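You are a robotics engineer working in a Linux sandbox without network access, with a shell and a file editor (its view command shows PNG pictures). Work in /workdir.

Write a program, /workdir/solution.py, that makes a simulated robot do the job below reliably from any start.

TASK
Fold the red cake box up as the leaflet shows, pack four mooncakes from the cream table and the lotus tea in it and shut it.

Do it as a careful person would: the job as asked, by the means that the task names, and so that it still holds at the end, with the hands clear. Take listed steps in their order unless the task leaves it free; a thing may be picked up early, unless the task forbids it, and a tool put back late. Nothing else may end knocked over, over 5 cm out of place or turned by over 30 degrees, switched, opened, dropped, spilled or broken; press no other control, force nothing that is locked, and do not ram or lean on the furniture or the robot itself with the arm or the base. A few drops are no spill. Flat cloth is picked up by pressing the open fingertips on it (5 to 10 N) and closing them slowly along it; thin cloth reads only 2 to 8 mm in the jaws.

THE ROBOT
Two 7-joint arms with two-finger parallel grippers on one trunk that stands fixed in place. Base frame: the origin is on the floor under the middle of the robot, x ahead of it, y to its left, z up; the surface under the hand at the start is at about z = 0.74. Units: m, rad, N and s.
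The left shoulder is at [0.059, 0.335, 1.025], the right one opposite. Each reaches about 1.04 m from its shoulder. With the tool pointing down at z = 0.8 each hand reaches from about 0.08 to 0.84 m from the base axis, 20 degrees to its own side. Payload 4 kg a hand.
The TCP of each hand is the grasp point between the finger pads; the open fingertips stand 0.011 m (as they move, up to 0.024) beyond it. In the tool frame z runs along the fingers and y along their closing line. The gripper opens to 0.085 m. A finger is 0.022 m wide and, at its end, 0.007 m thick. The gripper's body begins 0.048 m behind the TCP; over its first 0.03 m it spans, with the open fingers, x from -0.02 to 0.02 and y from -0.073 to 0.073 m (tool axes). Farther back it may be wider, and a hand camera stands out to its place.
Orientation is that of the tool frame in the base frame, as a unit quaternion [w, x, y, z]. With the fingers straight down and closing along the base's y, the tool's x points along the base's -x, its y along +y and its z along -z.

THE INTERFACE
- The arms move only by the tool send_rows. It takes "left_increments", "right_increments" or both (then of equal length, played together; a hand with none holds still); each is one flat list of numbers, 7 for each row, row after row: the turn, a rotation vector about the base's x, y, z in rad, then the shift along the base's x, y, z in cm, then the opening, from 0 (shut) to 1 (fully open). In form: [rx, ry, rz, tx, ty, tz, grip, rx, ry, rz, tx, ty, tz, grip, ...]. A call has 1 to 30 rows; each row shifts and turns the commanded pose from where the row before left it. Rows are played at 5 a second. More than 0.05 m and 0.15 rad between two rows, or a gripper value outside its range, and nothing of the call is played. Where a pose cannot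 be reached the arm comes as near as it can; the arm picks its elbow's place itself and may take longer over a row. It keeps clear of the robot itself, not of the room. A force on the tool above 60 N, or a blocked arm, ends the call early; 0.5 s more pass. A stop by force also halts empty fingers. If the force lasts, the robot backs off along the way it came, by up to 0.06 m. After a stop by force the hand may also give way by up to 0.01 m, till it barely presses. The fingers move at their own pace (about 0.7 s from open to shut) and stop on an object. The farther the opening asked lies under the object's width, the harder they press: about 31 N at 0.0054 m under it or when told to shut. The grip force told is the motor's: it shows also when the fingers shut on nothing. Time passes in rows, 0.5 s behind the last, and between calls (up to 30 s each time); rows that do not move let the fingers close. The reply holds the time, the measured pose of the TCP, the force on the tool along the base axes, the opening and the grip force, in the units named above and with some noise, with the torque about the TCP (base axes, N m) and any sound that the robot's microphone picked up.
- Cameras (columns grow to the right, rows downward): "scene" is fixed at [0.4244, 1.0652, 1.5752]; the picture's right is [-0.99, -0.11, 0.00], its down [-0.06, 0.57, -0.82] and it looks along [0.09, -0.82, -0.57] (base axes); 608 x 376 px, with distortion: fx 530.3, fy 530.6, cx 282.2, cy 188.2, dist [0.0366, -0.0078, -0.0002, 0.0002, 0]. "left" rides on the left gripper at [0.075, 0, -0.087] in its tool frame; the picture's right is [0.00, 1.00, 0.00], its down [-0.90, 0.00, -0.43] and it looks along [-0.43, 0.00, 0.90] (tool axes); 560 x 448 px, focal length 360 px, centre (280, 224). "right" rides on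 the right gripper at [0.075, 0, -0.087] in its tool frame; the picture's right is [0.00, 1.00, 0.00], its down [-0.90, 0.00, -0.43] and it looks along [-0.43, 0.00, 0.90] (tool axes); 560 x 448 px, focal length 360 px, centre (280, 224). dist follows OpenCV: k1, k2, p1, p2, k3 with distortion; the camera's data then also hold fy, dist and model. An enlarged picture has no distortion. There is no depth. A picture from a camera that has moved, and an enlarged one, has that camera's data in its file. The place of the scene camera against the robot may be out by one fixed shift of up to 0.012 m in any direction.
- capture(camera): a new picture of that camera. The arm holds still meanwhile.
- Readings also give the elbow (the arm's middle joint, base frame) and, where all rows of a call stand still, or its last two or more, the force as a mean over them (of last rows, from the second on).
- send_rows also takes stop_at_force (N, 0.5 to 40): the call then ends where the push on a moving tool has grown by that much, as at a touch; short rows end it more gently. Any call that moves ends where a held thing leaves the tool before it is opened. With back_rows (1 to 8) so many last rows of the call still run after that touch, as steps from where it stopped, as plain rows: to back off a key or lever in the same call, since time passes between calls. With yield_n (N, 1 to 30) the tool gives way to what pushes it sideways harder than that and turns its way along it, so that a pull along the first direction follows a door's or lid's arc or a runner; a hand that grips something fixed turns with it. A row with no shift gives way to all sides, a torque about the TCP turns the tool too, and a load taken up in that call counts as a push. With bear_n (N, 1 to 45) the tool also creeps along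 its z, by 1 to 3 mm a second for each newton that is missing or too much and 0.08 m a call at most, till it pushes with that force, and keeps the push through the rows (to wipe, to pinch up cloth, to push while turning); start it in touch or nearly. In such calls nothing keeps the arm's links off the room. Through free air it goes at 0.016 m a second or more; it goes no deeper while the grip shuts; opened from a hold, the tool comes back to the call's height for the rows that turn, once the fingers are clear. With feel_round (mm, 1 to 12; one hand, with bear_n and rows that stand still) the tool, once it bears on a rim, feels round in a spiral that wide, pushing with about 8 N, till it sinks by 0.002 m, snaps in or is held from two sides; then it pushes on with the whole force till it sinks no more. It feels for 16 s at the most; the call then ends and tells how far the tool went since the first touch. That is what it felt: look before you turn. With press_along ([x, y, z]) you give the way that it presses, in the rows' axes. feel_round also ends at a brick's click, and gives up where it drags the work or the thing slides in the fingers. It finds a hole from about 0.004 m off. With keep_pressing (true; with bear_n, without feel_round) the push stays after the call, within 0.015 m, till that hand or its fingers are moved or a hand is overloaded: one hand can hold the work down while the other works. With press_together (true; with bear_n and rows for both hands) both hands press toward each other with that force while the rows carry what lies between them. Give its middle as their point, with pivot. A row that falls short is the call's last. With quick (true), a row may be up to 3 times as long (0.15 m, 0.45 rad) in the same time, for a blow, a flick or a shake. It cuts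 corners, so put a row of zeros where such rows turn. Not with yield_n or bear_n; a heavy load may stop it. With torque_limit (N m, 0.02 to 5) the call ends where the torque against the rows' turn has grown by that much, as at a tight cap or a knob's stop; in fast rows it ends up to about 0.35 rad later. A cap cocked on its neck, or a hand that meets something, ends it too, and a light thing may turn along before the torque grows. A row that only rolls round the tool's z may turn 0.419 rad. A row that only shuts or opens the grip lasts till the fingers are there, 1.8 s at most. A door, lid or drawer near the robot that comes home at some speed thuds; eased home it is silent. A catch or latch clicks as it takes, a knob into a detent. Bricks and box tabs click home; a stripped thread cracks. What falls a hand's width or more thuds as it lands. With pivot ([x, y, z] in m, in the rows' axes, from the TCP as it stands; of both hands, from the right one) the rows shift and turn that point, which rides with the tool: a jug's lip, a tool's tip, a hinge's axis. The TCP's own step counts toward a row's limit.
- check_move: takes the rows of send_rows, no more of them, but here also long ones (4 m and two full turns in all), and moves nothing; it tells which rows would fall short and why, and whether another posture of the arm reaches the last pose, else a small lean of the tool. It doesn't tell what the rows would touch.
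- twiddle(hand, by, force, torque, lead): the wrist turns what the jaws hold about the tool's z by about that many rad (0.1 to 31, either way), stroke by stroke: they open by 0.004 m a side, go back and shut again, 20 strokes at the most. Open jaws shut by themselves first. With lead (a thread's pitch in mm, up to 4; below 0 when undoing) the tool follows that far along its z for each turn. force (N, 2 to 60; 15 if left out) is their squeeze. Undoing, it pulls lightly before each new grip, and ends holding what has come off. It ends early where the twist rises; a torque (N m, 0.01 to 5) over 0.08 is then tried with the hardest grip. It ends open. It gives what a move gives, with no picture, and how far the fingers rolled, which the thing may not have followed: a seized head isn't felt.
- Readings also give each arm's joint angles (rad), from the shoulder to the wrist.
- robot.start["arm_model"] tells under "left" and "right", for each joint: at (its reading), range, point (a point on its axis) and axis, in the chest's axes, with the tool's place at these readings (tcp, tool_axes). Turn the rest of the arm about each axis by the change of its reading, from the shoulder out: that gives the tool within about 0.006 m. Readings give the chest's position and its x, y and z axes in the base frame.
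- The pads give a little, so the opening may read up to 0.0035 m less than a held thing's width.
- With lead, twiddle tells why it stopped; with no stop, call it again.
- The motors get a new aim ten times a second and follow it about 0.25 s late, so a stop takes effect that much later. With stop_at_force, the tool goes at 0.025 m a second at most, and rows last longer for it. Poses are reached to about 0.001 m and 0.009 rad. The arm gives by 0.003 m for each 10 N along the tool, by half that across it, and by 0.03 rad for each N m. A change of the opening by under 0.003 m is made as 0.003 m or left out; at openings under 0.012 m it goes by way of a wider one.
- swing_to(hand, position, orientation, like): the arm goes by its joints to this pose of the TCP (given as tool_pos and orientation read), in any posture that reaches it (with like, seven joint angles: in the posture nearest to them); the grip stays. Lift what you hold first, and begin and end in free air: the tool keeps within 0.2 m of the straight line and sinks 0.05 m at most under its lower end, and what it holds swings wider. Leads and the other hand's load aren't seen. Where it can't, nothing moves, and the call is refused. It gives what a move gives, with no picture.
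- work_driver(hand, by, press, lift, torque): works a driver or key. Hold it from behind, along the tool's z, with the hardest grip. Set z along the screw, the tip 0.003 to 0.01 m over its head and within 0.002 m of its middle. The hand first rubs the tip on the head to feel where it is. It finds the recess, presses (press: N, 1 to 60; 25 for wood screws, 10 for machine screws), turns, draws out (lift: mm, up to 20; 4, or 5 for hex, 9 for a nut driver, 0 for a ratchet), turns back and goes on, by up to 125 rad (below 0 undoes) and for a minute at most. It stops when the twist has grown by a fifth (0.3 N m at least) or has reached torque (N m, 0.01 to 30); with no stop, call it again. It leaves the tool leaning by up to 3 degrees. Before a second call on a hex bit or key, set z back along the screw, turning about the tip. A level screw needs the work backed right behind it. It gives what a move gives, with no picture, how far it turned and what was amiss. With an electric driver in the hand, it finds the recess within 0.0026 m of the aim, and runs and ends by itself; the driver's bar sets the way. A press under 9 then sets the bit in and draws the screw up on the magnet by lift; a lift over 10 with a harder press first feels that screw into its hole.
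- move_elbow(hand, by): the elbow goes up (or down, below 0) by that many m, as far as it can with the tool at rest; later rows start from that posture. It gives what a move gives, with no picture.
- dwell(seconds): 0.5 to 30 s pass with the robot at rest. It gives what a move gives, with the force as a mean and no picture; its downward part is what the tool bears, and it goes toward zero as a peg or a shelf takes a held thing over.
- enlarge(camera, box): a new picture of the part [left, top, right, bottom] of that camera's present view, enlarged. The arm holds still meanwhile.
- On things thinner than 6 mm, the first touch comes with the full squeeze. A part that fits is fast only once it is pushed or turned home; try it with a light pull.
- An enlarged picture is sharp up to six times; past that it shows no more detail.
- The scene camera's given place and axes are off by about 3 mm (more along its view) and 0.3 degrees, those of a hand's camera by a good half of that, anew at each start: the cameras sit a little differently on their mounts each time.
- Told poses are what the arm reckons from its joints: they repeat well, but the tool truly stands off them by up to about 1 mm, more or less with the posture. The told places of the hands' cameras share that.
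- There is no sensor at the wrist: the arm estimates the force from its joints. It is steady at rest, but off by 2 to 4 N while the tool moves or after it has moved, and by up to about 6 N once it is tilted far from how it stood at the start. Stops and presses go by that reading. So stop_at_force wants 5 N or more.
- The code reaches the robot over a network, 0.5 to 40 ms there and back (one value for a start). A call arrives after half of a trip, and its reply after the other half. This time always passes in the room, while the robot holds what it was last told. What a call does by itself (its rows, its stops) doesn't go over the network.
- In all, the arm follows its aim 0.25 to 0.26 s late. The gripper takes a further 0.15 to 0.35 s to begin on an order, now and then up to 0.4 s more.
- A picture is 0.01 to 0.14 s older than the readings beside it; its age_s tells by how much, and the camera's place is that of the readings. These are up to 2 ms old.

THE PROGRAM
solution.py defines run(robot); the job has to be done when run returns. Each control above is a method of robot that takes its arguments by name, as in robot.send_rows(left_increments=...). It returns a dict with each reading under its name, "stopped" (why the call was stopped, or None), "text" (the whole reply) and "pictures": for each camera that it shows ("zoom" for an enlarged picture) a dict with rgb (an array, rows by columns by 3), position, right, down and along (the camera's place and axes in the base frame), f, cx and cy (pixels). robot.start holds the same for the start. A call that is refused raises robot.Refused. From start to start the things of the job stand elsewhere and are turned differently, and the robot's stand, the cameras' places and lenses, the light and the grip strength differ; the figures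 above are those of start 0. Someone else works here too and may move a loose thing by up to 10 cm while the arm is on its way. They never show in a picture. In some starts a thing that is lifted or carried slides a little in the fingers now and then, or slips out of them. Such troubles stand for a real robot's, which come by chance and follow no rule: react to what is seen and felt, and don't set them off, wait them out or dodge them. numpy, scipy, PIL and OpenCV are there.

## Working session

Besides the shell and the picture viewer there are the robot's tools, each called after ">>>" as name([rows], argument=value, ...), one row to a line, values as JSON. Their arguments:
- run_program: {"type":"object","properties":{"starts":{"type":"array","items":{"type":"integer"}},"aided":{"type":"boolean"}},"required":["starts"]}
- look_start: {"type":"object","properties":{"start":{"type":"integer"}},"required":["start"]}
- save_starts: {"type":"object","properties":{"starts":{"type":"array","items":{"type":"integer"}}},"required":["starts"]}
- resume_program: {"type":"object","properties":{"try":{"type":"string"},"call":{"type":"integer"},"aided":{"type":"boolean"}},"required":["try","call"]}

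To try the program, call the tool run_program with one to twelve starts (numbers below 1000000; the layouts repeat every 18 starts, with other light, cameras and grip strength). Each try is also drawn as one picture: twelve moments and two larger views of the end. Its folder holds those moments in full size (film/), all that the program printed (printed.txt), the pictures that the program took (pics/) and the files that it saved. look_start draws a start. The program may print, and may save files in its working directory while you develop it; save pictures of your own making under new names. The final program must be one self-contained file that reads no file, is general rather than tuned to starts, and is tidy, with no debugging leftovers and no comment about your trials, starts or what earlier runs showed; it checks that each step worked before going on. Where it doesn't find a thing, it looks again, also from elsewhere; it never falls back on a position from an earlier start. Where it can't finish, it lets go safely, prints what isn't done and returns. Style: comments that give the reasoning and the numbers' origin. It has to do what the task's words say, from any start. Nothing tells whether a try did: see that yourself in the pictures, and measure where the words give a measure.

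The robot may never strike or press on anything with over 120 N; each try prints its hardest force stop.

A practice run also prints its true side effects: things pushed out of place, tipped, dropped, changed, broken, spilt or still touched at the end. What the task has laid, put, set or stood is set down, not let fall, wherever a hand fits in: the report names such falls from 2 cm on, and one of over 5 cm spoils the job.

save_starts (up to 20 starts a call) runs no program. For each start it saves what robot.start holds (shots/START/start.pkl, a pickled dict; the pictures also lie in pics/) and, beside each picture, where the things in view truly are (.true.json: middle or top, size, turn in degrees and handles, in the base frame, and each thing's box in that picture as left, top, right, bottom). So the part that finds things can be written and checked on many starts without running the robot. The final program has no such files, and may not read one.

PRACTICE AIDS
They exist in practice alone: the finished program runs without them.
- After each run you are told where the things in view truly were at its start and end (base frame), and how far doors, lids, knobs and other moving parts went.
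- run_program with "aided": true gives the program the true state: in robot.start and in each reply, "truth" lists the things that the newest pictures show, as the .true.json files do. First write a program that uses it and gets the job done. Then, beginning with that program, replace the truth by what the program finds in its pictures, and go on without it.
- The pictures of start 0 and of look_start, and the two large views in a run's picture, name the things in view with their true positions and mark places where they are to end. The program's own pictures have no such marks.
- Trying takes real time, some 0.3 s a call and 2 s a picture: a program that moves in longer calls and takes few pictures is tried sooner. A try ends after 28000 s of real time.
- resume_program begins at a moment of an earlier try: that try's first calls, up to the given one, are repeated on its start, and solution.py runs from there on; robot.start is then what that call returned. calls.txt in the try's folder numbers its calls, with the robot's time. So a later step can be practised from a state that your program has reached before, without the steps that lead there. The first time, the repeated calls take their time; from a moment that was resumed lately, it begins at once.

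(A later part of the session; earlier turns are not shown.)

```bash
cd /workdir && cat src/40_arms.py src/50_job.py
```

```text
# ------------------------------------------------------------------------------------------------
# Moving. A pose is (x, y, z, yaw, lean x, lean y, gap): the point between the fingertips, the turn
# about the vertical, how far and which way the wrist leans out from over the tips, and the jaws'
# opening. With yaw 0 the jaws close along y and the camera is on the robot's side of the hand.

SHOULDER = {"left": vec(59, 335, 1025), "right": vec(59, -335, 1025)}
WRIST = 309.0           # behind the TCP, and
ARM = 724.0             # the most from shoulder to wrist, less a reserve: both from arm_model
OPEN = 85.0
FINGER = 11.0           # half the fingers' width, where they end square
ROUND = 3.5             # across their thickness they end round, with this radius


def tool(yaw, lean=(0, 0)):
    return turn((-lean[1], lean[0], 0), 1) @ spin(yaw) @ np.diag([-1.0, 1.0, -1.0])


def pose(at, yaw, lean=(0, 0), gap=0.0, by=(0, 0, 0)):
    """The pose that puts the point `by` (tool axes, from between the tips) at `at`."""
    return np.r_[np.asarray(at, float) - tool(yaw, lean) @ by, yaw, lean, gap]


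def moved(p, x=0, y=0, z=0, gap=None):
    return np.r_[p[:3] + (x, y, z), p[3:6], p[6] if gap is None else gap]


def finger_length(gap):
    """The fingers swing on links, so the tips stand 11 (open) to 24 (shut) beyond the TCP."""
    return np.sqrt(57.5 ** 2 - (gap / 2 - 5.5) ** 2) - 33


def tcp(p):
    axes = tool(p[3], p[4:6])
    return p[:3] - axes[:, 2] * finger_length(p[6]), axes


def within_reach(hand, p):
    """The base-frame pose, with a yaw that the last joint allows, and leant toward the shoulder as
    far as the arm needs to get there."""
    p = p.copy()
    p[3] = SIDE[hand] * np.clip(SIDE[hand] * p[3], -20, 283)
    for _ in range(4):
        point, axes = tcp(p)
        arm = point - WRIST * axes[:, 2] - SHOULDER[hand]
        excess = np.linalg.norm(arm) - ARM
        if excess > 0:
            p[4:6] -= arm[:2] / np.linalg.norm(arm[:2]) * np.degrees(excess / WRIST)
    return p


class Arms:
    """Moves the hands through poses given in `frame`, and tells their readings in it."""

    def __init__(self, robot):
        self.robot, self.state, self.frame = robot, robot.start, Frame()
        self.clicks = 0
        self.aim = {}                              # the commanded poses, in the base frame
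        for hand in HANDS:
            self.take_aim(hand, 135 * SIDE[hand], np.clip(self.gap(hand), 0, OPEN))

    def call(self, control, **arguments):
        try:
            self.state = getattr(self.robot, control)(**arguments)
        except self.robot.Refused as refusal:
            raise Trouble(f"{control} was refused: {refusal}") from refusal
        self.clicks += sum(line.count("click") for line in self.state["text"].splitlines()
                           if line.startswith("heard"))

    def wait(self, seconds):
        self.call("dwell", seconds=seconds)

    def gap(self, hand):
        return self.state[hand + "_finger_gap"] * 1000

    def squeeze(self, hand):
        return self.state[hand + "_finger_force"]

    def holds(self, hand):
        """Empty jaws read 0.1 N unless they are shut on each other."""
        return self.squeeze(hand) > 1.5 and self.gap(hand) > 1.5

    def force(self, hand):
        return np.array(self.state[hand + "_force"]) @ self.frame.axes

    def measured(self, hand, gap):
        w, x, y, z = self.state[hand + "_orientation"]
        axes = Rotation.from_quat([x, y, z, w]).as_matrix()
        point = np.array(self.state[hand + "_tool_pos"]) * 1000
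        return point + axes[:, 2] * finger_length(gap), axes

    def tip(self, hand, by=(0, 0, 0)):
        """Where a point of the fingers is. The arm is springy, so under load this is not the aim."""
        point, axes = self.measured(hand, self.gap(hand))
        return self.frame.from_base(point + axes @ by)

    def take_aim(self, hand, yaw_near, gap):
        """Makes the measured pose the commanded one, as the robot does after a stop."""
        point, axes = self.measured(hand, gap)
        back = -axes[:, 2]
        lean = back[:2] / np.sinc(np.arccos(min(back[2], 1)) / np.pi) * 180 / np.pi
        yaw = bearing(turn((lean[1], -lean[0], 0), 1) @ -axes[:, 0])
        self.aim[hand] = np.r_[point, yaw_near + wrap(yaw - yaw_near), lean, gap]

    def to_base(self, p):
        f = self.frame
        return np.r_[f.to_base(p[:3]), p[3] + f.heading, f.axes[:2, :2] @ p[4:6], p[6]]

    def now(self, hand):
        f, p = self.frame, self.aim[hand]
        return np.r_[f.from_base(p[:3]), p[3] - f.heading, p[4:6] @ f.axes[:2, :2], p[6]]

    def eased(self, hand):
        """The pose just above where the hand truly is. A pressing hand aims deep and to one side,
        and lifted from there it would drag the card along."""
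        p = self.now(hand)
        return np.r_[self.frame.from_base(self.measured(hand, p[6])[0]) + 2 * UP, p[3:]]

    def rows(self, paths, step, degrees):
        """The hands' paths cut into rows of at most so many mm and degrees, played together."""
        count = max(len(path) for path in paths.values())
        paths = {hand: np.array([self.aim[hand]] + path + path[-1:] * (count - len(path)))
                 for hand, path in paths.items()}
        rows = {hand: [] for hand in paths}
        for k in range(count):
            legs = [path[k + 1] - path[k] for path in paths.values()]
            cuts = max(max(np.linalg.norm(leg[:3]) / step,
                           (abs(leg[3]) + np.hypot(*leg[4:6])) / degrees) for leg in legs)
            cuts = max(int(np.ceil(cuts - 1e-6)), 1)
            for (hand, path), leg in zip(paths.items(), legs):
                rows[hand] += [within_reach(hand, path[k] + leg * (j + 1) / cuts)
                               for j in range(cuts)]
        return rows

    def increments(self, hand, rows):
        numbers = []
        for p in rows:
            (start, start_axes), (end, end_axes) = tcp(self.aim[hand]), tcp(p)
            numbers += [*Rotation.from_matrix(end_axes @ start_axes.T).as_rotvec(),
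                        *(end - start) / 10, np.clip(p[6] / OPEN, 0, 1)]
            self.aim[hand] = p
        return [float(n) for n in numbers]

    def go(self, paths, step=35, degrees=7.5, **options):
        """Takes the hands through their lists of poses. Raises Trouble where the robot stops."""
        rows = self.rows({hand: [within_reach(hand, self.to_base(p)) for p in path]
                          for hand, path in paths.items()}, step, degrees)
        for _ in range(12):
            left_over = len(next(iter(rows.values())))
            if left_over == 0:
                return
            count = int(np.ceil(left_over / np.ceil(left_over / 30)))
            self.call("send_rows", **options,
                      **{hand + "_increments": self.increments(hand, path[:count])
                         for hand, path in rows.items()})
            why = self.state["stopped"]
            if not why and "out of reach" not in self.state["text"]:
                rows = {hand: path[count:] for hand, path in rows.items()}
                continue
            row = re.search(r"row (\d+)", why or self.state["text"])
            row = min(int(row[1]), count) - 1 if row else count - 1
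            rest = {hand: rows[hand][row:] if hand in rows else [self.aim[hand]] for hand in HANDS}
            for hand in HANDS if why else rows:
                self.take_aim(hand, rest[hand][0][3], rest[hand][0][6])
            if "held thing left" not in (why or ""):
                raise Trouble(why or "a pose was out of reach")
            # Card that slides off a finger, or a grip that eases, counts as a lost load too, so the
            # steps check their loads themselves. The stop takes the pressure off both hands.
            rows = self.rows(rest, step, degrees)
        raise Trouble("the move was stopped again and again")

    def move(self, hand, *path, **options):
        self.go({hand: list(path)}, **options)

    def travel(self, goals):
        """Through free air, in long rows, to one pose for each hand."""
        self.go({hand: [p] for hand, p in goals.items()}, step=50, degrees=20, quick=True)
        # Increments add up, so an error that a stop left behind would stay. Here it is taken out.
        off = [hand for hand, p in goals.items() if np.linalg.norm(self.tip(hand) - p[:3]) > 2.5]
        if off:
            print('   off', [(h, self.tip(h) - goals[h][:3]) for h in off])
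            for hand in off:
                self.take_aim(hand, self.aim[hand][3], goals[hand][6])
            self.go({hand: [goals[hand]] for hand in off})

    def change_posture(self, hand, p, joints):
        """Swings the arm to the pose, in the posture nearest to these joint angles."""
        p = self.to_base(p)
        point, axes = tcp(p)
        self.call("swing_to", hand=hand, position=(point / 1000).tolist(),
                  orientation=np.roll(Rotation.from_matrix(axes).as_quat(), 1).tolist(),
                  like=np.radians(np.clip(joints, -170, 170)).tolist())
        self.take_aim(hand, p[3], self.aim[hand][6])

    def lower(self, hand, p):
        """Down to a pose that should be in free air; meeting something on the way is Trouble."""
        self.move(hand, p, stop_at_force=10)

    def press(self, hand, p, newtons):
        """From above the pose `p`, where the fingers touch, presses straight down."""
        self.lower(hand, moved(p, z=6))
        free = self.force(hand)
        aim = moved(p, z=-0.45 * newtons)
        self.move(hand, p, aim, step=5)
        # The arm gives about 0.65 mm per N, and pushes sideways as it does; both are corrected.
        for _ in range(4):
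            missing = UP * newtons - (self.force(hand) - free)
            if np.abs(missing).max() < 3.5:
                break
            aim = moved(aim, *np.clip(-missing * (0.4, 0.4, 0.65), -12, 12))
            aim[2] = max(aim[2], p[2] - 32)        # some 40 off its aim, an arm counts as blocked
            self.move(hand, aim, step=6)


def fingertip(at, yaw, lean=(0, 0)):
    """The pose with the shut fingers' lowest point at `at`."""
    slope = tool(yaw, lean)[2, 0]
    return pose(at, yaw, lean, by=(-FINGER * np.sign(slope) * (abs(slope) > 0.1), 0, 0))


# ------------------------------------------------------------------------------------------------
# Keeping track of the box.

# Either arm's joints with the hand over the table and the elbow up and out; the arms are mirrored.
EASY_JOINTS = (-17, 31, -47, 83, 23, 76, 148)
# Between steps each hand waits over its half of the card, its camera outward. From there it sees
# 330 of the card's length past its fingers and 650 across, so together they see all of it.
WATCH = {"left": pose((0, 95, 295), 270), "right": pose((0, -255, 295), -270)}
# From where the hands look the table over, 370 above it: x, y to the hand's own side, and lean.
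LOOKOUTS = [(420, 240, 0), (620, 240, -20), (340, 400, 0), (540, 420, -15)]


class Job:
    """The robot, and what is known of the box: its frame and the angles of its creases."""

    def __init__(self, robot):
        self.robot, self.arms = robot, Arms(robot)
        self.white = dict.fromkeys(HANDS)
        self.angles = dict.fromkeys(PANELS, 0.0)
        self.camera_error = np.zeros((2, 2))       # of each hand where it watches
        self.edge = None                 # x of the table's front edge
        self.bites = dict.fromkeys(PANELS, 0)      # how often each panel has been taken by its edge
        self.items = []                  # cakes and tea as last seen
        self.pinned = None               # the hand that holds the card down, its pose and its tip

    def view(self, hand):
        picture = self.robot.capture(camera=hand)["pictures"][hand]
        view = View(picture, self.white[hand], self.arms.gap(hand) < 5)
        self.white[hand] = view.white
        return view

    def local(self, at):
        """A place on the table, from the base frame to the box's."""
        return self.arms.frame.from_base([*at[:2], TABLE])[:2]

    def floor_at(self, at):
        return CARD * np.all(np.abs(self.local(at)) < (HALF_X, HALF_Y))

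    def note_items(self, view, within=(-np.inf, np.inf)):
        """Finds the cakes and tea between these Y, and keeps them in mind instead of older
        sightings; a glimpse of a part does not replace one."""
        seen = [item for item in find_items(view, self.floor_at)
                if within[0] < self.local(item.at)[1] < within[1]]
        for new in seen:
            others = [old for old in self.items if np.linalg.norm(old.at - new.at) > 35]
            if new.whole or len(others) == len(self.items):
                self.items = others + [new]
        return seen

    def stand_back(self):
        """Both hands go straight up, clear of the walls, and on to where they watch."""
        arms = self.arms
        for hand in HANDS:
            if arms.holds(hand):                   # a step broke off in a grip on the card
                arms.move(hand, *[moved(arms.now(hand), gap=min(arms.gap(hand) + 20, OPEN))] * 4)
        self.pinned = None
        paths = {hand: [arms.eased(hand)] for hand in HANDS}
        if min(path[0][2] for path in paths.values()) < 70:
            arms.go({hand: [p, moved(p, z=max(75 - p[2], 0))] for hand, (p,) in paths.items()})
        arms.travel(WATCH)
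        for hand in HANDS:
            # A wrist that has passed through its straight position is bent the other way now, and
            # would meet its joints' ends in the next step.
            joints = np.degrees(arms.state[hand + "_joint angles"])
            if joints[5] < 0:
                print('   FLIPPED', hand, joints)
                joints[4:] = wrap(joints[4] + 180), -joints[5], wrap(joints[6] + 180)
                arms.change_posture(hand, WATCH[hand], joints)

    def look(self, unknown):
        """Finds the box again, and the angles of the creases in `unknown` within their ranges."""
        def fit_angles():
            for name, (low, high) in unknown.items():
                self.angles[name] = fit.angle(frame, self.angles, name, low, high)

        def move_cameras(errors):
            for view, error in zip(self.views, errors):
                view.eye[:2] -= error

        for _ in range(2):
            self.stand_back()
            self.views = [self.view(hand) for hand in HANDS]
            fit, frame = CardFit(self.views), self.arms.frame
            move_cameras(self.camera_error @ frame.axes[:2, :2].T)
            for step in (16, 2, 1):
                fit_angles()
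                frame = fit.place(frame, self.angles, step)
                # Each camera sits 2 mm or so off its told place, which would read as 2 degrees on
                # a wall. While the card lies flat, it shows by how much they differ.
                if not unknown and not any(self.angles.values()):
                    errors = fit.disagreement(frame, self.angles)
                    move_cameras(errors)
                    self.camera_error += errors @ self.arms.frame.axes[:2, :2]
            fit_angles()
            shift, self.arms.frame = frame.place - self.arms.frame.place, frame
            # Far from where it was expected, the box was seen only in part.
            if np.hypot(*shift[:2]) < 40 and abs(shift[2]) < 10:
                break
        if self.angles["lid"] < 10:
            # The box's floor is in full view, so what is not seen on it now is not there. Beyond
            # the back wall's crease, walls and lid may hide things from either hand.
            self.items = [item for item in self.items if not self.floor_at(item.at)]
            self.note_items(self.views[0], (-HALF_Y, np.inf))
            self.note_items(self.views[1], (-np.inf, -HALF_Y))

    def attempt(self, step, *arguments):
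        """A step that goes wrong only says so: the look after it tells what is left to do."""
        try:
            step(self, *arguments)
            return True
        except Trouble as trouble:
            print(f"Trouble in {step.__name__}: {trouble}")
            return False

    def begin(self, hand, ready, pin, newtons):
        """Brings a hand to the pose `ready`, and the other to hold the card down at `pin`. The card
        slides on the table under 0.4 of the force that it is held with."""
        arms, other = self.arms, OTHER[hand]
        arms.travel({hand: ready, other: moved(pin, z=30)})
        self.pinned = other, arms.frame.to_base(pin[:3])
        arms.press(other, pin, newtons)
        self.pinned = other, arms.frame.to_base(arms.tip(other))

    def follow_pin(self):
        """The pinning finger goes along with the card, and so tells how far that has slid."""
        hand, before = self.pinned
        now = self.arms.frame.to_base(self.arms.tip(hand))
        self.arms.frame = Frame(*self.arms.frame.place + np.r_[(now - before)[:2], 0])
        self.pinned = hand, now


def find_blank(job):
    """Looks the table over from high up: for its edge, the blank, and what lies about."""
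    arms = job.arms
    for hand in HANDS:
        if np.abs(np.degrees(arms.state[hand + "_joint angles"]) - EASY_JOINTS)[:6].max() > 60:
            print('   POSTURE', hand)
            arms.change_posture(hand, pose((450, 250 * SIDE[hand], 345), 0, gap=OPEN), EASY_JOINTS)
    views = []
    for x, y, lean in LOOKOUTS:
        arms.go({hand: [pose((x, y * SIDE[hand], 370), 0, (lean, 0))] for hand in HANDS})
        views += [job.view(hand) for hand in HANDS]
        if len(views) < 4:
            continue
        job.edge = table_edge(views[:2]) or table_edge(views[2:])
        for pair in zip(views[::2], views[1::2]):
            fit = CardFit(pair)
            arms.frame = fit.search()
            print('   blank', arms.frame.place, fit.quality(arms.frame, {}))
            # Where the blank is found, over nine tenths of its drawing are red.
            if job.edge and fit.quality(arms.frame, {}) > 0.8:
                for view in views:
                    job.note_items(view)
                return
    raise Trouble("the blank or the table's edge was not found")


# Where a hand comes down beside each panel to fold it; the near side mirrors the far one.
LANDINGS = [("front wall", 0, 222), ("front wall", 45, 225), ("flap", 0, -373)] + [
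    (f"{side} {name}", sx * x, y) for side, sx in (("far", 1), ("near", -1)) for name, x, y in
    (("side", 190, 15), ("front ear", 165, 115), ("back ear", 165, -115), ("wing", 178, -248))]


def better_place(job, patience):
    """Where the card is best worked on, or None if that is not better by `patience` than where it
    lies: square to the robot, as near as the table's edge leaves room for a finger, with room for
    the hand beside the panels that are still to fold, and with nothing in the way there."""
    corners = [points[:, :2] for points, _ in card_shape(job.angles).values()]
    outline = np.vstack([np.linspace(a, b, 6) for c in corners
                         for a, b in zip(c, np.roll(c, 1, axis=0))])
    landings = np.reshape([at for name, *at in LANDINGS if job.angles[name] < 60], (-1, 2))
    things = np.reshape([[*item.at, TABLE] for item in job.items], (-1, 3))
    start = job.arms.frame.place

    def room(points, place):
        """Between these points and the nearest thing; 12 is as good as more."""
        local = Frame(*place).from_base(things)[:, None, :2]
        return np.linalg.norm(local - points, axis=2).min(initial=42) - 30

    def merit(place):
        # The far side is in easy reach of both hands with the floor's middle near y = 40.
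        return 3 * room(landings, place) - 0.2 * (place[0] - job.edge) - 0.05 * abs(place[1] - 40)

    def worth(place):
        way = min(room(outline, start + (place - start) * k / 4) for k in (1, 2, 3, 4))
        return merit(place) + 1.5 * (way - 12)

    best = max((vec(job.edge + x, y, 0) for x in (180, 190, 200) for y in range(-60, 171, 10)),
               key=worth)
    if 170 < start[0] - job.edge < 215 and abs(start[2]) < 5 and merit(start) > worth(best) - patience:
        return None
    return Frame(*best)


def slide(job, goal):
    """Slides the card with a finger near each of its ends. They grip only a little better than the
    table does (0.6 against 0.4), so to turn it they need all the lever that there is."""
    arms, start = job.arms, job.arms.frame
    ends = {"left": 163 if job.angles["front wall"] < 8 else 35,
            "right": -316 if job.angles["flap"] < 8 else -265}
    spots = {hand: fingertip((0, y, CARD), 270 * SIDE[hand], (0, 8 * SIDE[hand]))
             for hand, y in ends.items()}
    arms.travel({hand: moved(p, z=30) for hand, p in spots.items()})
    for hand in HANDS:
        arms.press(hand, spots[hand], 14)
    held = {hand: arms.now(hand) for hand in HANDS}
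    for share in (1 / 3, 2 / 3, 1):
        arms.frame = Frame(*start.place + (goal.place - start.place) * share)
        aims = {}
        for hand, p in held.items():
            # The arm's give leaves the card some 6 behind the aim.
            way = p[:3] - goal.from_base(start.to_base(p[:3]))
            aims[hand] = [moved(p, *way * 6 / max(np.linalg.norm(way), 6))]
        arms.go(aims, step=14)
    say(job, 'slid')


def put_in_place(job, patience=15):
    """Slides the box to where it is worked on, if it has left that place or a cake has come near."""
    for _ in range(5):
        goal = better_place(job, patience)
        if goal is None:
            break
        print('   goal', goal.place)
        job.attempt(slide, goal)
        job.look({})


def lay_out(job):
    find_blank(job)
    job.look({})
    put_in_place(job, patience=5)
```

```bash
cd /workdir && cat src/60_fold.py
```

```text
# ------------------------------------------------------------------------------------------------
# Folding. A crease springs back: held for some seconds at an angle, it keeps 0.68 of what lay over
# 16 degrees. So each panel is bent well past its place, and further if it then falls short.

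KEEPS = 0.68
HOLD = 5.0                    # s


def ray(angle):
    return vec(cos(angle), sin(angle))


def behind(angle):
    """In a crease's plane, the normal of the outer face of a panel that stands at this angle."""
    return vec(sin(angle), -cos(angle))


HINGE = vec(0, CARD / 2)


class Crease:
    """The upright plane across a crease on the table, in (u outward, z up), and a hand in it."""

    def __init__(self, arms, name, hand, yaw, through=(0, 0), lean=(0, 0)):
        self.arms, self.hand, self.yaw, self.lean = arms, hand, yaw, lean
        self.out, through = PANELS[name].out, vec(*through, 0)
        self.origin = through + self.out * ((PANELS[name].hinge - through) @ self.out)
        # The shut fingers' square corner that faces the crease. Where they lean along the crease,
        # one of the round tips stands a little lower than their middle.
        self.inner = vec(-FINGER * np.sign(tool(yaw)[:, 0] @ self.out), 0, 0)
        self.sag = ROUND * (1 - cos(np.hypot(*lean)) + sin(np.hypot(*lean)))

    def point(self, uz):
        return self.origin + self.out * uz[0] + UP * uz[1]

    def flat(self, vector):
        return vec(vector @ self.out, vector[2])

    def corner(self, uz):
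        """The pose with the inner corner of the upright, shut fingers there."""
        return pose(self.point(uz) + UP * self.sag, self.yaw, self.lean, by=self.inner)

    def corner_now(self):
        return self.flat(self.arms.tip(self.hand, self.inner) - self.origin) - (0, self.sag)

    def tips(self, uz, lean, gap):
        """With the jaws closing across the crease: the pose that has the point between the
        middles of the two round tips there, and leans outward by `lean`."""
        return pose(self.point(uz), self.yaw, self.out[:2] * lean, gap, by=(0, 0, -ROUND))

    def tips_now(self):
        half = self.arms.gap(self.hand) / 2 + ROUND
        return [self.flat(self.arms.tip(self.hand, (0, y, -ROUND)) - self.origin)
                for y in (-half, half)]

    def move(self, *path, **options):
        self.arms.move(self.hand, *path, **options)


def bite(job, crease, edge, newtons):
    """The finger stands on the table and presses its square corner on the card's cut edge. Returns
    how far the aim lies past the edge."""
    arms, hand = job.arms, crease.hand
    free = arms.force(hand)
    aim = vec(edge - 0.55 * newtons, -2)
    crease.move(crease.corner((edge + 7, -2)), crease.corner((edge + 6, -2)), crease.corner(aim),
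                step=5)
    for _ in range(5):
        push, load = crease.flat(arms.force(hand) - free)
        missing = newtons - (push - 0.4 * max(load, 0))
        if missing < 2:
            break
        aim -= min(0.7 * missing, 6), np.clip(0.4 * (3 - load), -2, 2)
        crease.move(crease.corner(aim), step=3)
    job.follow_pin()
    felt = crease.corner_now()
    print('   bite', aim, felt, vec(push, load), arms.tip(OTHER[hand]), arms.force(OTHER[hand]))
    if missing > 5 or abs(felt[0] - edge) > 9 or felt[1] > 6:
        raise Trouble("the finger did not find the card's edge")
    # The edge tells where the crease is better than the pictures did; the pad sinks in by 0.5.
    arms.frame = Frame(*arms.frame.to_base(crease.out * (felt[0] + 0.5 - edge))[:2],
                       arms.frame.heading)
    return edge - crease.flat(arms.now(hand)[:3] - crease.origin)[0] + FINGER


def beside_edge(crease, angle, length):
    """Where the finger waits to come down beside a panel's edge."""
    return crease.corner(length * ray(angle) + (8, 30))


def stand_up(job, crease, angle, length, newtons):
    """Takes a panel that stands at `angle` to upright. The finger ends 12 under its edge."""
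    def arc(past, angles):
        radii = length - np.interp(angles, (50, 90), (past, 12))
        return [crease.corner(HINGE + r * ray(a)) for r, a in zip(radii, angles)]

    past, edge = 12, length * ray(angle)
    job.arms.lower(crease.hand, crease.corner((edge[0] + 8, max(edge[1] - 12, 6))))
    if edge[1] < 8:
        # Card lies too flat for a finger to get under it, but its edge rises with the finger by
        # friction. It slips off the tip at some 20 degrees and stays a little raised; then a second
        # bite takes it well above the tip.
        past = bite(job, crease, edge[0], newtons)
        crease.move(*[crease.corner(length * ray(a) - (past, 0)) for a in range(3, 25, 3)], step=5)
        say(job, 'first', crease.hand)
        crease.move(crease.corner((length + 8, length * sin(20))), crease.corner((length + 8, 6)),
                    step=12)
    if edge[1] < 16:
        past, angle = bite(job, crease, edge[0], newtons), 0
    crease.move(*arc(past, np.append(np.arange(angle + 6, 90, 6), 95)), step=7)
    job.follow_pin()


def bend_over(job, crease, length, over):
    """Bends an upright panel on to the angle `over`, holds it there and lets it come back."""
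    radius = length - 12

    def against(angle):
        return crease.corner(HINGE + radius * ray(angle) + CARD / 2 * behind(angle))

    # The arm's give costs about 7 degrees; where the finger truly is tells the panel's angle.
    aim = over + 4
    crease.move(*map(against, np.linspace(100, aim, 8)), step=6)
    for _ in range(3):
        job.follow_pin()
        at = crease.corner_now() - HINGE
        angle = bearing(at) + np.degrees(np.arcsin(CARD / 2 / np.linalg.norm(at)))
        print('   over', over, 'aim %.0f is %.1f' % (aim, angle), at, job.arms.force(crease.hand), job.arms.frame.place)
        if abs(over - angle) > 25:
            raise Trouble("the panel did not give way")
        if angle > over - 1.5:
            break
        aim += over - angle + 1
        crease.move(against(aim), step=4)
    job.arms.wait(HOLD)
    rest = KEEPS * (over - 16) - 18
    crease.move(*map(against, np.linspace(over - 15, rest, 6)), moved(against(rest), z=45), step=15)


def on_flat(hand, x, y):
    """Where a hand pins flat card, leaning out of the other's way."""
    return fingertip((x, y, CARD), 270 * SIDE[hand], (0, 25 * SIDE[hand]))


ON_FRONT_WALL = fingertip((0, HALF_Y - WALL_TOP / 2, WALL + CARD), 180, (0, 8))
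FIRM = 36                     # N on the pin against a bite of 15; the robot stops at 60


def fold_panel(job, name, over):
    """A side wall, a wing or the flap. The working hand's camera faces the robot, so that it
    stays clear of the leaflet."""
    out, length, angle = PANELS[name].out, PANELS[name].length, job.angles[name]
    if name.endswith("side"):
        length += 1.5
        crease = Crease(job.arms, name, "left", 0, (0, 15), (0, 15))
        pin = on_flat("right", -50 * out[0], -12)
    elif name.endswith("wing"):
        crease = Crease(job.arms, name, "right", 0, (0, -242), (0, -15))
        pin = on_flat("left", -30 * out[0], -215)
    else:
        crease = Crease(job.arms, name, "right", -270)
        pin = on_flat("left", 0, -185)
    job.begin(crease.hand, beside_edge(crease, angle, length), pin, FIRM)
    # The flap has the longest crease and the least lever, so it needs a harder bite; and so does a
    # panel that has slipped off the finger before.
    newtons = min(15 + 2 * (job.bites[name] + (name == "flap")), 21)
    job.bites[name] += 1
    stand_up(job, crease, angle, length, newtons)
    bend_over(job, crease, length, over)


def fold_ear(job, name, over):
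    """An ear stands upright on its side wall, so a finger sweeps it round from behind."""
    arms, (side, end, _) = job.arms, name.split()
    sx, sy = PANELS[side + " side"].out[0], PANELS[name].out[1]
    hand, pin = ("left", on_flat("right", 0, -55)) if end == "front" else ("right", ON_FRONT_WALL)
    hinge = vec(sx * (HALF_X + 25 * cos(job.angles[side + " side"])), PANELS[name].hinge[1], 22)

    def against(angle):
        along = vec(-sx * sin(angle), sy * cos(angle), 0)
        back = vec(sx * cos(angle), sy * sin(angle), 0)
        thickness = np.abs(back) @ (13, FINGER, 0)
        return pose(hinge + 40 * along + (thickness + CARD / 2) * back, 270 * SIDE[hand])

    # Bending the side over may have splayed its ears by some 30 degrees.
    ready = moved(against(-50), z=40)
    if job.pinned:
        arms.travel({hand: ready})
    else:
        job.begin(hand, ready, pin, 22)
    arms.lower(hand, against(-50))
    arms.move(hand, *map(against, np.linspace(-35, over, 17)), step=11)
    say(job, 'ear')
    arms.wait(HOLD)
    arms.move(hand, *map(against, over - vec(15, 30, 45, 60, 75)), moved(against(over - 75), z=50),
              step=17)


def bend(job, names, fold, over, wanted, also):
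    """Folds these panels by `fold`, looks, and tries again with those that fall short of the
    angle `wanted` by more than 5 degrees. `also` names what else may have moved."""
    over, todo = dict.fromkeys(names, over), names
    for _ in range(6):
        put_in_place(job)
        for name in todo:
            if not job.attempt(fold, name, over[name]):
                break
        job.look({**dict.fromkeys(names, (-5, 125)), **also})
        todo = [name for name in names if job.angles[name] < wanted - 5]
        if not todo:
            return
        for name in todo:
            if job.angles[name] > wanted - 25:
                over[name] = min(over[name] + (wanted - job.angles[name]) / KEEPS, 172)
    raise Trouble(f"the {todo[0]} does not stay up")


def fold_sides(job):
    for side in ("near", "far"):
        ears = {f"{side} {end} ear": (-45, 10) for end in ("front", "back")}
        bend(job, [side + " side"], fold_panel, 143, 83, ears)


def fold_ears(job, end):
    bend(job, [f"{side} {end} ear" for side in ("near", "far")], fold_ear, 158, 90,
         {"near side": (60, 100), "far side": (60, 100)})


def crease_front(job):
    """Stands the front wall up against the ears, and creases the inner wall over its top."""
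    crease = Crease(job.arms, "front wall", "left", 270)
    angle = job.angles["front wall"]
    job.begin("left", beside_edge(crease, angle, 100), on_flat("right", 0, -55), FIRM)
    # The strip is 100 long and jointed: it needs less lift than a side, and could buckle.
    stand_up(job, crease, angle, 100, 12)
    say(job, 'up')

    def on_inner_wall(angle):
        """34 from its root, the aim 5 beyond its face; `angle` counts from upright."""
        root = HINGE + (-2, WALL) + WALL_TOP * ray(90 + angle)
        return crease.corner(root + 34 * ray(90 + angle) - 3.5 * behind(90 + angle))

    crease.move(*map(on_inner_wall, (15, 30, 45, 60, 75, 82)), step=6)
    say(job, 'bent')
    job.arms.wait(HOLD)
    off = on_inner_wall(50)
    crease.move(on_inner_wall(70), off, moved(off, y=25, z=8), moved(off, y=55, z=15),
                moved(off, y=85, z=15), moved(off, y=85, z=45), step=14)


PINCH = (45, 0)               # off the middle, so that the other hand finds room on the wall


def roll_front(job):
    """One open finger holds the front wall upright while the other takes the inner wall over and
    down. Then the jaws shut on both walls, which brings the tabs over their slots."""
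    arms = job.arms
    crease = Crease(arms, "front wall", "left", 180, PINCH)

    def astride(wall, inner):
        """Both tips on the card, with the front wall at `wall` and the inner wall bent by `inner`."""
        clear = ROUND + CARD / 2
        root = HINGE + WALL * ray(wall) + WALL_TOP * ray(wall + min(inner - 12, 90))
        upper = root + 37 * ray(wall + inner) + clear * behind(wall + inner)
        lower = HINGE + min(35, upper[1] - HINGE[1]) * ray(wall) + clear * behind(wall)
        lean, span = 180 - bearing(upper - lower) % 360, np.linalg.norm(upper - lower)
        if lean > 55:                              # any flatter, and the hand meets the table
            lean, span = 55, 55
        middle = upper + ray(-lean) * span / 2 - 3 * ray(90 - lean)
        return crease.tips(middle, lean, span - 2 * ROUND)

    first = astride(35, 40)
    job.begin("left", moved(first, y=25, z=75), on_flat("right", 0, -55), FIRM)
    crease.move(moved(first, y=12), step=25)
    crease.move(first, *[astride(*w) for w in ((50, 45), (70, 48), (84, 52), (85, 60), (86, 70),
                                               (87, 80), (88, 90))], step=5, degrees=4)
    say(job, 'roll1')
    job.follow_pin()
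    crease.move(*[astride(90, inner) for inner in range(100, 151, 10)], step=5, degrees=4)
    say(job, 'roll2')
    lock_front(job)


def lock_front(job):
    """The left hand pinches both walls together, and the right presses on their top till the two
    tabs click home. Let go before that, the inner wall may spring out again."""
    arms = job.arms
    crease = Crease(arms, "front wall", "left", 180, PINCH)

    def jaws(gap, u=-WALL_TOP / 2):
        return [crease.tips((u, 13.5), 0, gap)] * 3

    if not job.pinned:
        job.begin("left", moved(jaws(50, -16)[0], z=65), on_flat("right", 0, -55), FIRM)
        arms.lower("left", jaws(50, -16)[0])
    # The inner wall's edge drags over the floor. Pulling outward helps the jaws past that, and
    # they then read the two walls' 10 mm.
    for u in range(-8, 25, 4):
        job.follow_pin()
        crease.move(*jaws(0, u))
        say(job, 'push%d' % u)
        if arms.gap("left") < 11.5:
            break
    else:
        raise Trouble("the inner wall did not come up to the front wall")
    crease.move(*jaws(0))
    job.pinned = None
    # The right hand turns its narrow side to the left one, and does so well away from it.
    aside = pose((-70, -90, 110), 0, (0, -10))
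    arms.move("right", arms.eased("right"), moved(arms.eased("right"), z=20),
              pose(aside[:3], -270, (0, -10)))
    arms.travel({"right": aside})
    top = fingertip((-70, arms.tip("left")[1], WALL + CARD + 1), 0, (-16, -5))
    arms.move("right", moved(top, y=-110, z=50), moved(top, z=30))
    for newtons in (22, 33, 44):
        arms.press("right", top, newtons)
        say(job, 'seat%d' % newtons)
        if arms.clicks < 2:
            # The pinch's friction may be holding the inner wall up.
            crease.move(*jaws(13), *jaws(0))
            say(job, 'slack')
        if arms.clicks >= 2:
            # The tabs click 1 short of their seat. A press nearer the inner wall levels the top.
            peek(job)
            crease.move(*jaws(14))
            arms.press("right", moved(top, y=-2.5), 38)
            say(job, 'level'); peek(job)
            break
    arms.go({"left": jaws(30) + [moved(jaws(30)[0], z=60)],
             "right": [arms.now("right")] * 3 + [arms.eased("right")]})
    arms.move("right", moved(top, z=40), moved(top, y=-110, z=50), aside)


def fold_front(job):
    """Creased, the wall springs back to about 50 degrees. It stays up only once it is rolled."""
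    job.arms.clicks = 0
    for _ in range(6):
        put_in_place(job)
        wall = job.angles["front wall"]
        job.attempt(crease_front if wall < 30 else roll_front if wall < 80 else lock_front)
        job.angles.update({"wall top": 33, "inner wall": 35})
        job.look({"front wall": (-5, 95), "near side": (70, 95), "far side": (70, 95)})
        if job.angles["front wall"] < 30:
            job.angles.update({"wall top": 0, "inner wall": 0})
            job.look({"front wall": (-5, 27)})
        elif job.angles["front wall"] >= 80:
            job.angles.update({"front wall": 90, "wall top": 90, "inner wall": 90})
            if job.arms.clicks >= 2:
                return
    raise Trouble("the inner wall's tabs did not click home")


def fold_lid_flaps(job):
    """The wings end just past upright, so that they drop inside the walls. The flap is left at 69:
    its spring against the front wall is all that holds the lid shut."""
    for name, over, wanted in (("near wing", 160, 94), ("far wing", 160, 94), ("flap", 116, 69)):
        bend(job, [name], fold_panel, over, wanted, {})


def swing_back_wall(job):
    """The right hand takes the near wing and swings lid and back wall up by it, as one plate."""
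    arms, hinge = job.arms, PANELS["back wall"].hinge
    start = job.angles["back wall"]

    def on_wing(angle, gap=0, back=0):
        # The hand turns a little less than the back wall, as it would lie on the box otherwise.
        # The lid lags by as much, which is within what its crease springs back from.
        at = hinge + turn((1, 0, 0), -angle) @ (vec(-100, -184.5, 19) - hinge)
        return pose(at, -90, (0, -38 + 0.8 * angle), gap, by=(0, 0, back))

    job.begin("right", moved(on_wing(start, 32, 38), z=30), fingertip((60, 20, CARD), 90, (0, 20)),
              27)
    arms.move("right", on_wing(start, 32, 38), on_wing(start, 32), *[on_wing(start)] * 4, step=15)
    say(job, 'grip')
    if not 1.5 < arms.gap("right") < 6:
        raise Trouble("the jaws missed the wing")
    arms.move("right", *map(on_wing, np.linspace(start, 88, 10)), step=10)
    say(job, 'top')
    arms.wait(HOLD)
    arms.move("right", *map(on_wing, (80, 70, 60, 52)), *[on_wing(52, 32)] * 3,
              on_wing(52, 32, 45), step=12)


def raise_back(job):
    """The back wall stays at some 36 degrees, high enough for fingers to get under the lid."""
    for _ in range(4):
        job.attempt(swing_back_wall)
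        job.look({"back wall": (-5, 70)})
        if job.angles["back wall"] > 28:
            return
    raise Trouble("the back wall does not stay up")
```

```bash
cd /workdir && cat src/70_pack.py src/80_shut.py
```

```text
# ------------------------------------------------------------------------------------------------
# Packing.

# The places keep 10 from each other and from where wings and flap come down; the tea's has more
# room. At the back the jaws close along Y and at the front along X, for there the open fingers fit.
# The back is filled first, and from the near side, so that no cake is carried over another.
Slot = namedtuple("Slot", "kind at axis room")
SLOTS = [Slot("cake", vec(-58, -30), 0, 12), Slot("cake", vec(0, -5), 0, 12),
         Slot("cake", vec(-54, 38), 90, 12), Slot("cake", vec(54, 38), 90, 12),
         Slot("tea", vec(59, -32), 0, 18)]
CAKE_WIDTH = 48.0             # as the jaws read it, above the gold cup that is 52 across and 5 high
TIP_HEIGHT = 10.0             # of the fingertips over a thing's foot, which is clear of that cup
# How far the jaws are asked under a thing's width. A cake dents from 7 N; this gives about 2, four
# times its weight, and leaves room for the 3 by which the jaws may overshoot. The tea is rigid.
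SQUASH = {"cake": 1.2, "tea": 2.2}
CARRY = 64                    # a carried thing's foot, 13 over the walls
LANE = 170                    # X at which a hand passes between the lid and the leaflet


def slot_of(job, item):
    """The index of the slot in which the thing lies well, or None."""
    for k, slot in enumerate(SLOTS):
        if (item.kind == slot.kind and item.size == POSTURES[item.kind][0]
                and np.linalg.norm(job.local(item.at) - slot.at) < slot.room):
            return k
    return None


def choose_grip(job, hand, item, shunned):
    """The yaw at which the open fingers best fit beside the thing, and its width between them.
    It keeps 45 degrees from the yaws in `shunned` where there is room for that."""
    arms, at = job.arms, job.local(item.at)
    others = [job.local(o.at) for o in job.items if np.linalg.norm(o.at - item.at) > 35]
    walls = np.linspace(*FLOOR[[0, 1]], 30), np.linspace(*FLOOR[[1, 2]], 30)
    walls = np.vstack([*walls, -walls[0], -walls[1]])
    # With the camera away from the shoulder the hand can lean toward it without tilting the jaws.
    best = 180 * SIDE[hand] + bearing(item.at - SHOULDER[hand][:2]) - arms.frame.heading
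    if item.kind == "tea":
        grips = [(best + wrap(item.heading - arms.frame.heading + 90 * k - best),
                  item.size[1 - k % 2]) for k in range(4)]
    else:
        grips = [(best + a, CAKE_WIDTH) for a in range(-90, 91, 15)]

    def merit(grip):
        yaw, width = grip
        fingers = np.array([at + (spin(yaw) @ (x, y * (width / 2 + 20), 0))[:2]
                            for x in (-FINGER, 0, FINGER) for y in (-1, 1)])
        room = min([np.linalg.norm(fingers[:, None] - walls, axis=2).min() - 8]
                   + [np.linalg.norm(fingers - other, axis=1).min() - 30 for other in others])
        return (min(room, 8) - 0.05 * abs(yaw - best) - 100 * (abs(yaw + arms.frame.heading) > 280)
                - 6 * any(abs(sin(yaw - other)) < sin(40) for other in shunned))
    return max(grips, key=merit)


def by_pads(at, height, yaw, pitch, gap):
    """The pose with the pads over `at`, their lowest corners at this height, and the hand leaning
    by `pitch` away from its camera. They touch a thing about 8 behind the tips."""
    return pose((*at, height + 8 * cos(pitch) + FINGER * sin(pitch)), yaw, pitch * ray(yaw), gap,
                by=(0, 0, -8))


def plan_grip(job, hand, item, slot, shunned):
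    """Place, yaw, pitch and width of the grip. The thing is set down with the pitch that it was
    taken with, so that it stands level, so that pitch has to reach both places."""
    yaw, width = choose_grip(job, hand, item, shunned)
    at = job.local(item.at)
    for pitch in np.arange(np.interp(at[0], (170, 230), (0, 12)), 26, 2):      # off the leaflet
        ends = [job.arms.to_base(by_pads(p, TIP_HEIGHT, a, pitch, width))
                for p, a in ((at, yaw), (slot.at, (180 + slot.axis) * SIDE[hand]))]
        if all(np.abs(within_reach(hand, p) - p).max() < 2 for p in ends):
            break
    return at, yaw, pitch, width


def close_in(job, hand, item, slot, shunned):
    """Brings the open jaws just over the thing, and returns it as seen from there. Someone may
    shift it while the hand comes, so it has to be seen twice in one place."""
    arms, height = job.arms, 120
    for _ in range(8):
        at, yaw, pitch, width = plan_grip(job, hand, item, slot, shunned)
        over = by_pads(at, height, yaw, pitch, width + 26)
        now = arms.now(hand)
        if now[2] > 250:
            # The other hand makes room, for the arms could meet over the box.
            arms.travel({hand: moved(over, z=now[2] - over[2] - 50),
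                         OTHER[hand]: moved(WATCH[OTHER[hand]], y=-130 * SIDE[hand])})
        elif np.linalg.norm(now[:2] - over[:2]) > 15:
            arms.move(hand, *[moved(p, z=max(CARRY - p[2], 0)) for p in (now, over)])
        arms.move(hand, over)
        job.items = [o for o in job.items if o is not item]
        seen = [o for o in job.note_items(job.view(hand)) if o.kind == item.kind
                and np.linalg.norm(o.at - item.at) < (130 if slot_of(job, o) is None else 35)]
        if not seen and height == 210:
            break
        if not seen:
            height = 210
            continue
        before, item = item, min(seen, key=lambda o: np.linalg.norm(o.at - item.at))
        print('   item %.0f' % height, item.kind, job.local(item.at), '%.0f' % item.heading, item.size, '%.2f' % item.match, 'yaw %.0f pitch %.0f' % (yaw, pitch), terr(job, item))
        if height < CARRY and np.linalg.norm(item.at - before.at) < 6:
            return item
        height = job.floor_at(item.at) + item.size[2] + 8
    raise Trouble(f"the {item.kind} is not where it was seen")


def take(job, hand, item, slot):
    """Grips the thing. Returns its place, the yaw and pitch of the hand, and the jaws' opening."""
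    arms, shunned = job.arms, []
    for tighter in (0, 0.4, 0.8):
        item = close_in(job, hand, item, slot, shunned)
        at, yaw, pitch, width = plan_grip(job, hand, item, slot, shunned)
        low = by_pads(at, job.floor_at(item.at) + TIP_HEIGHT, yaw, pitch, width + 26)
        above, gap = moved(low, z=item.size[2] - 2), width - SQUASH[item.kind] - tighter
        arms.move(hand, above)
        arms.move(hand, low, stop_at_force=6)
        # The jaws overshoot least when they close the last bit from rest.
        arms.move(hand, *[moved(low, gap=width + 8)] * 2)
        arms.move(hand, *[moved(low, gap=gap)] * 2)
        first = arms.gap(hand), arms.squeeze(hand)
        arms.wait(1)
        print('   grip %.1f: %.1f %.1f, %.1f %.1f' % (gap, *first, arms.gap(hand), arms.squeeze(hand)))
        if arms.squeeze(hand) > 1:
            job.items = [o for o in job.items if o is not item]
            return item, yaw, pitch, gap
        # A fluted cake is narrower some ways round, and is spared a second squeeze on one spot.
        arms.move(hand, low, low, low, above)
        shunned.append(yaw)
    raise Trouble(f"the jaws missed the {item.kind}")


def in_jaws(job, hand, kind):
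    """A light grip may hardly be felt. Then the camera tells if the thing is between the pads."""
    arms = job.arms
    if arms.squeeze(hand) > 0.8:
        return True
    view = job.view(hand)
    column, row = view.pixels(arms.frame.to_base(arms.tip(hand))).astype(int)
    print('   in jaws?', arms.squeeze(hand), view.tinge[kind][row - 20:row + 20, column - 20:column + 20].mean())
    return view.tinge[kind][row - 20:row + 20, column - 20:column + 20].mean() > 0.5


def fetch(job, item, slot):
    arms = job.arms
    hand = "left" if job.local(item.at)[1] > 0 else "right"
    item, yaw, pitch, gap = take(job, hand, item, slot)
    at, place_yaw = job.local(item.at), (180 + slot.axis) * SIDE[hand]

    def aloft(at, yaw, pitch):
        return by_pads(at, CARRY + TIP_HEIGHT, yaw, pitch, gap)

    def set_down(at, floor, yaw):
        """A thing that has slid down in the fingers meets the floor early, so the hand feels for it."""
        down = by_pads(at, floor + TIP_HEIGHT, yaw, pitch, gap)
        try:
            arms.move(hand, moved(down, z=35), step=18)
            arms.move(hand, down, stop_at_force=8)
        finally:
            say(job, 'down', hand)
            free = moved(arms.now(hand), gap=gap + 9)
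            arms.move(hand, free, free, free, free, moved(free, z=70), step=25)

    way = [aloft(at, yaw, pitch)]
    if at[1] < -HALF_Y - 30:                       # round the raised lid
        way += [aloft((LANE, min(at[1], -340) if at[0] < LANE - 20 else at[1]), place_yaw, 0),
                aloft((LANE, -90), place_yaw, 0), aloft((LANE - 30, slot.at[1]), place_yaw, pitch)]
    elif at[1] > HALF_Y + 40:
        way += [aloft((slot.at[0], HALF_Y + 40), place_yaw, pitch)]
    try:
        arms.move(hand, *way, aloft(slot.at, place_yaw, pitch), step=25)
    except Trouble:                                # the way is barred, so the thing goes back
        say(job, 'broke', hand)
        last = np.argmin([np.linalg.norm(p[:2] - arms.now(hand)[:2]) for p in way])
        arms.move(hand, *way[last::-1], step=25)
        set_down(at, job.floor_at(item.at), yaw)
        job.items.append(item)
        raise
    say(job, 'carried', hand)
    if not in_jaws(job, hand, item.kind):
        raise Trouble(f"the {item.kind} slipped out on the way")
    set_down(slot.at, CARD, place_yaw)


def next_move(job):
    """The thing to fetch next and its slot. What lies askew in the box is put right first; then
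    come the cakes, those from the right hand's side for the back, and last the tea."""
    loose = [item for item in job.items if slot_of(job, item) is None]
    for item in sorted(loose, key=lambda item: (not job.floor_at(item.at), item.kind == "tea",
                                                job.local(item.at)[1])):
        free = [slot for slot in SLOTS if slot.kind == item.kind
                and all(other is item or np.linalg.norm(job.local(other.at) - slot.at) > 52
                        for other in job.items)]
        if job.floor_at(item.at):
            free.sort(key=lambda slot: np.linalg.norm(job.local(item.at) - slot.at))
        if free:
            return item, free[0]
    return None


def search_table(job):
    """Forgets where things were seen outside the box, and looks the whole table over."""
    arms = job.arms
    job.items = [item for item in job.items if job.floor_at(item.at)]
    for x, y, lean in LOOKOUTS:
        arms.travel({hand: pose(arms.frame.from_base((x, y * SIDE[hand], TABLE + 370)),
                                -arms.frame.heading, (lean, 0)) for hand in HANDS})
        for hand in HANDS:
            job.note_items(job.view(hand))
    job.look({})


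def pack(job):
    searches = 0
    for _ in range(12):
        if len({slot_of(job, item) for item in job.items} - {None}) == len(SLOTS):
            return
        move = next_move(job)
        if move:
            job.attempt(fetch, *move)
            job.look({"back wall": (10, 70)})
        elif searches < 2:
            searches += 1
            search_table(job)
        else:
            break
        print('   items', *['%s%s%s%s' % (i.kind[0], job.local(i.at).round(), '' if i.size == POSTURES[i.kind][0] else i.size, terr(job, i)) for i in job.items])
    raise Trouble("not all of the cakes and the tea lie in the box")


# ------------------------------------------------------------------------------------------------
# Shutting. `wall` is the back wall's angle and `lid` the lid's against the table, so that the shut
# box has 90 and 180.

def lid_point(wall, lid, along, off):
    """In the back crease's plane: so far along the lid from its root, and so far off its middle."""
    return HINGE + WALL * ray(wall) + along * ray(lid) + off * behind(lid)


def tuck_lid(job):
    """The right hand's open fingers take back wall and lid over, one finger on each. The left hand
    stops the box from sliding, and then guides the flap in behind the front wall."""
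    arms = job.arms
    back = Crease(arms, "back wall", "right", -180)
    front = Crease(arms, "front wall", "left", 180)
    gap, clear = 70, ROUND + CARD / 2
    span = gap + 2 * ROUND

    def under(wall, lid, along):
        return back.tips(lid_point(wall, lid, along, clear) + ray(-69) * span / 2, 69, gap)

    def astride(wall, lid, push):
        lower = HINGE + 41 * ray(wall) + clear * behind(wall)
        root = lid_point(wall, lid, 0, clear - 2)
        ahead = (root - lower) @ ray(lid)
        upper = root + ray(lid) * (np.sqrt(ahead ** 2 + span ** 2 - np.sum((root - lower) ** 2))
                                   - ahead)
        return back.tips((upper + lower) / 2 - (push, 0), 180 - bearing(upper - lower) % 360, gap)

    def guide(u, z, lean):
        """The left jaws, 38 open, by their lower tip. That one is for the flap, the other for the
        lid: a right finger pressed end on curls, so it can't be trusted to bring the lid down."""
        return front.tips(vec(u, z) + ray(180 - lean) * (38 / 2 + ROUND), lean, 38)

    rest = min(job.angles["back wall"], 37) - 6
    first = under(rest, rest, 150)
    arms.travel({"left": front.tips((45, 75), 65, 0), "right": moved(first, y=-70, z=110)})
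    arms.go({"left": [front.tips((u, 43), 65, 0) for u in (20, 6)],
             "right": [moved(first, y=-60), first]})
    back.move(under(38, 50, 140), under(44, 70, 125), under(50, 92, 100), step=14)
    say(job, 'under')
    back.move(*[astride(*p) for p in ((47, 115, 0), (65, 116, 0), (80, 118, 3), (90, 120, 5),
                                      (90, 135, 5), (90, 150, 4), (90, 163, 3))], step=8, degrees=4)
    say(job, 'over')
    # The lid now stands between 157 and 165, its crease 92 to 113 high. The jaws pass over and
    # under that, and the lower one pushes the flap till it hangs straight down.
    front.move(front.tips((50, 50), 65, 0), guide(50, 80, 70), guide(28, 80, 70), step=15)
    say(job, 'left off'); peek(job)
    front.move(guide(2, 80, 70), guide(-12, 80, 70), step=6)
    say(job, 'flap'); peek(job)
    front.move(guide(-12, 77, 23), degrees=5)
    say(job, 'rolled'); peek(job)
    # The flap's edge passes the wall's top at 166. At 171 it is 15 inside, and the finger is down
    # on that top.
    arms.go({"left": [guide(-11, 66, 23)], "right": [astride(90, 168, 3)]}, step=3)
    say(job, 'down'); peek(job)
    arms.go({"left": [guide(-9, 57, 23)], "right": [astride(90, 175, 3)]}, step=3)
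    say(job, 'down2'); peek(job)
    front.move(guide(13, 60, 23), step=6)
    say(job, 'out'); peek(job)
    arms.go({"left": [guide(12, 25, 38)], "right": [astride(90, 182, 3)]}, step=5)
    say(job, 'shut'); peek(job)
    arms.wait(HOLD)
    front.move(guide(16, 65, 38), step=10)
    back.move(*[astride(90, lid, -3) for lid in (180, 176, 170)],
              moved(astride(90, 170, -3), y=-20, z=60), step=8)


def press_lid(job):
    """Once the flap is in, a fingertip on the lid's front edge brings it flush with the walls."""
    spot = pose((0, HALF_Y - 24, WALL + CARD), 180, (0, 35), by=(0, -ROUND, 0))
    job.arms.travel({"left": moved(spot, y=15, z=50)})
    job.arms.move("left", moved(spot, z=35), moved(spot, z=-2), step=6, stop_at_force=15)
    say(job, 'pressed'); peek(job)
    job.arms.wait(HOLD)
    job.arms.move("left", moved(spot, z=30), step=8)


def lid_angle(job):
    """How far the lid has come over. From above a last gap would not show, so the hands look at
    the box from both ends, low down."""
    job.angles["lid"] = 60
    job.look({"back wall": (20, 92), "lid": (0, 92)})
    if job.angles["back wall"] + job.angles["lid"] > 120:
        job.arms.travel({hand: pose((0, 200 * SIDE[hand], 200), 270 * SIDE[hand],
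                                    (0, 45 * SIDE[hand])) for hand in HANDS})
        fit, frame = CardFit([job.view(hand) for hand in HANDS]), job.arms.frame
        for _ in range(3):
            for name, low in (("lid", 30), ("back wall", 60)):
                job.angles[name] = fit.angle(frame, job.angles, name, low, 92)
            frame = fit.place(frame, job.angles, 4)
        report(job, ("lid", "back wall", "flap"), 'slant')
    return job.angles["back wall"] + job.angles["lid"]


def shut(job):
    angle = 0
    for _ in range(5):
        job.attempt(tuck_lid if angle < 171 else press_lid)
        angle = lid_angle(job)
        if angle > 177:                            # the pictures tell it to a degree or two
            return
        job.look({})
    raise Trouble("the lid does not stay shut")


# ------------------------------------------------------------------------------------------------

STEPS = [("laying the blank out", lay_out),
         ("side walls", fold_sides),
         ("front ears", lambda job: fold_ears(job, "front")),
         ("front wall", fold_front),
         ("back ears", lambda job: fold_ears(job, "back")),
         ("wings and flap", fold_lid_flaps),
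         ("back wall", raise_back),
         ("packing", pack),
         ("shutting", shut)]


def run(robot):
    job = Job(robot)
    for k, (_, step) in enumerate(STEPS):
        try:
            step(job)
        except Trouble as trouble:
            print(f"Giving up, as {trouble}. Not done: {', '.join(name for name, _ in STEPS[k:])}.")
            break
    else:
        print("The box is folded, packed and shut.")
    job.attempt(Job.stand_back)
```

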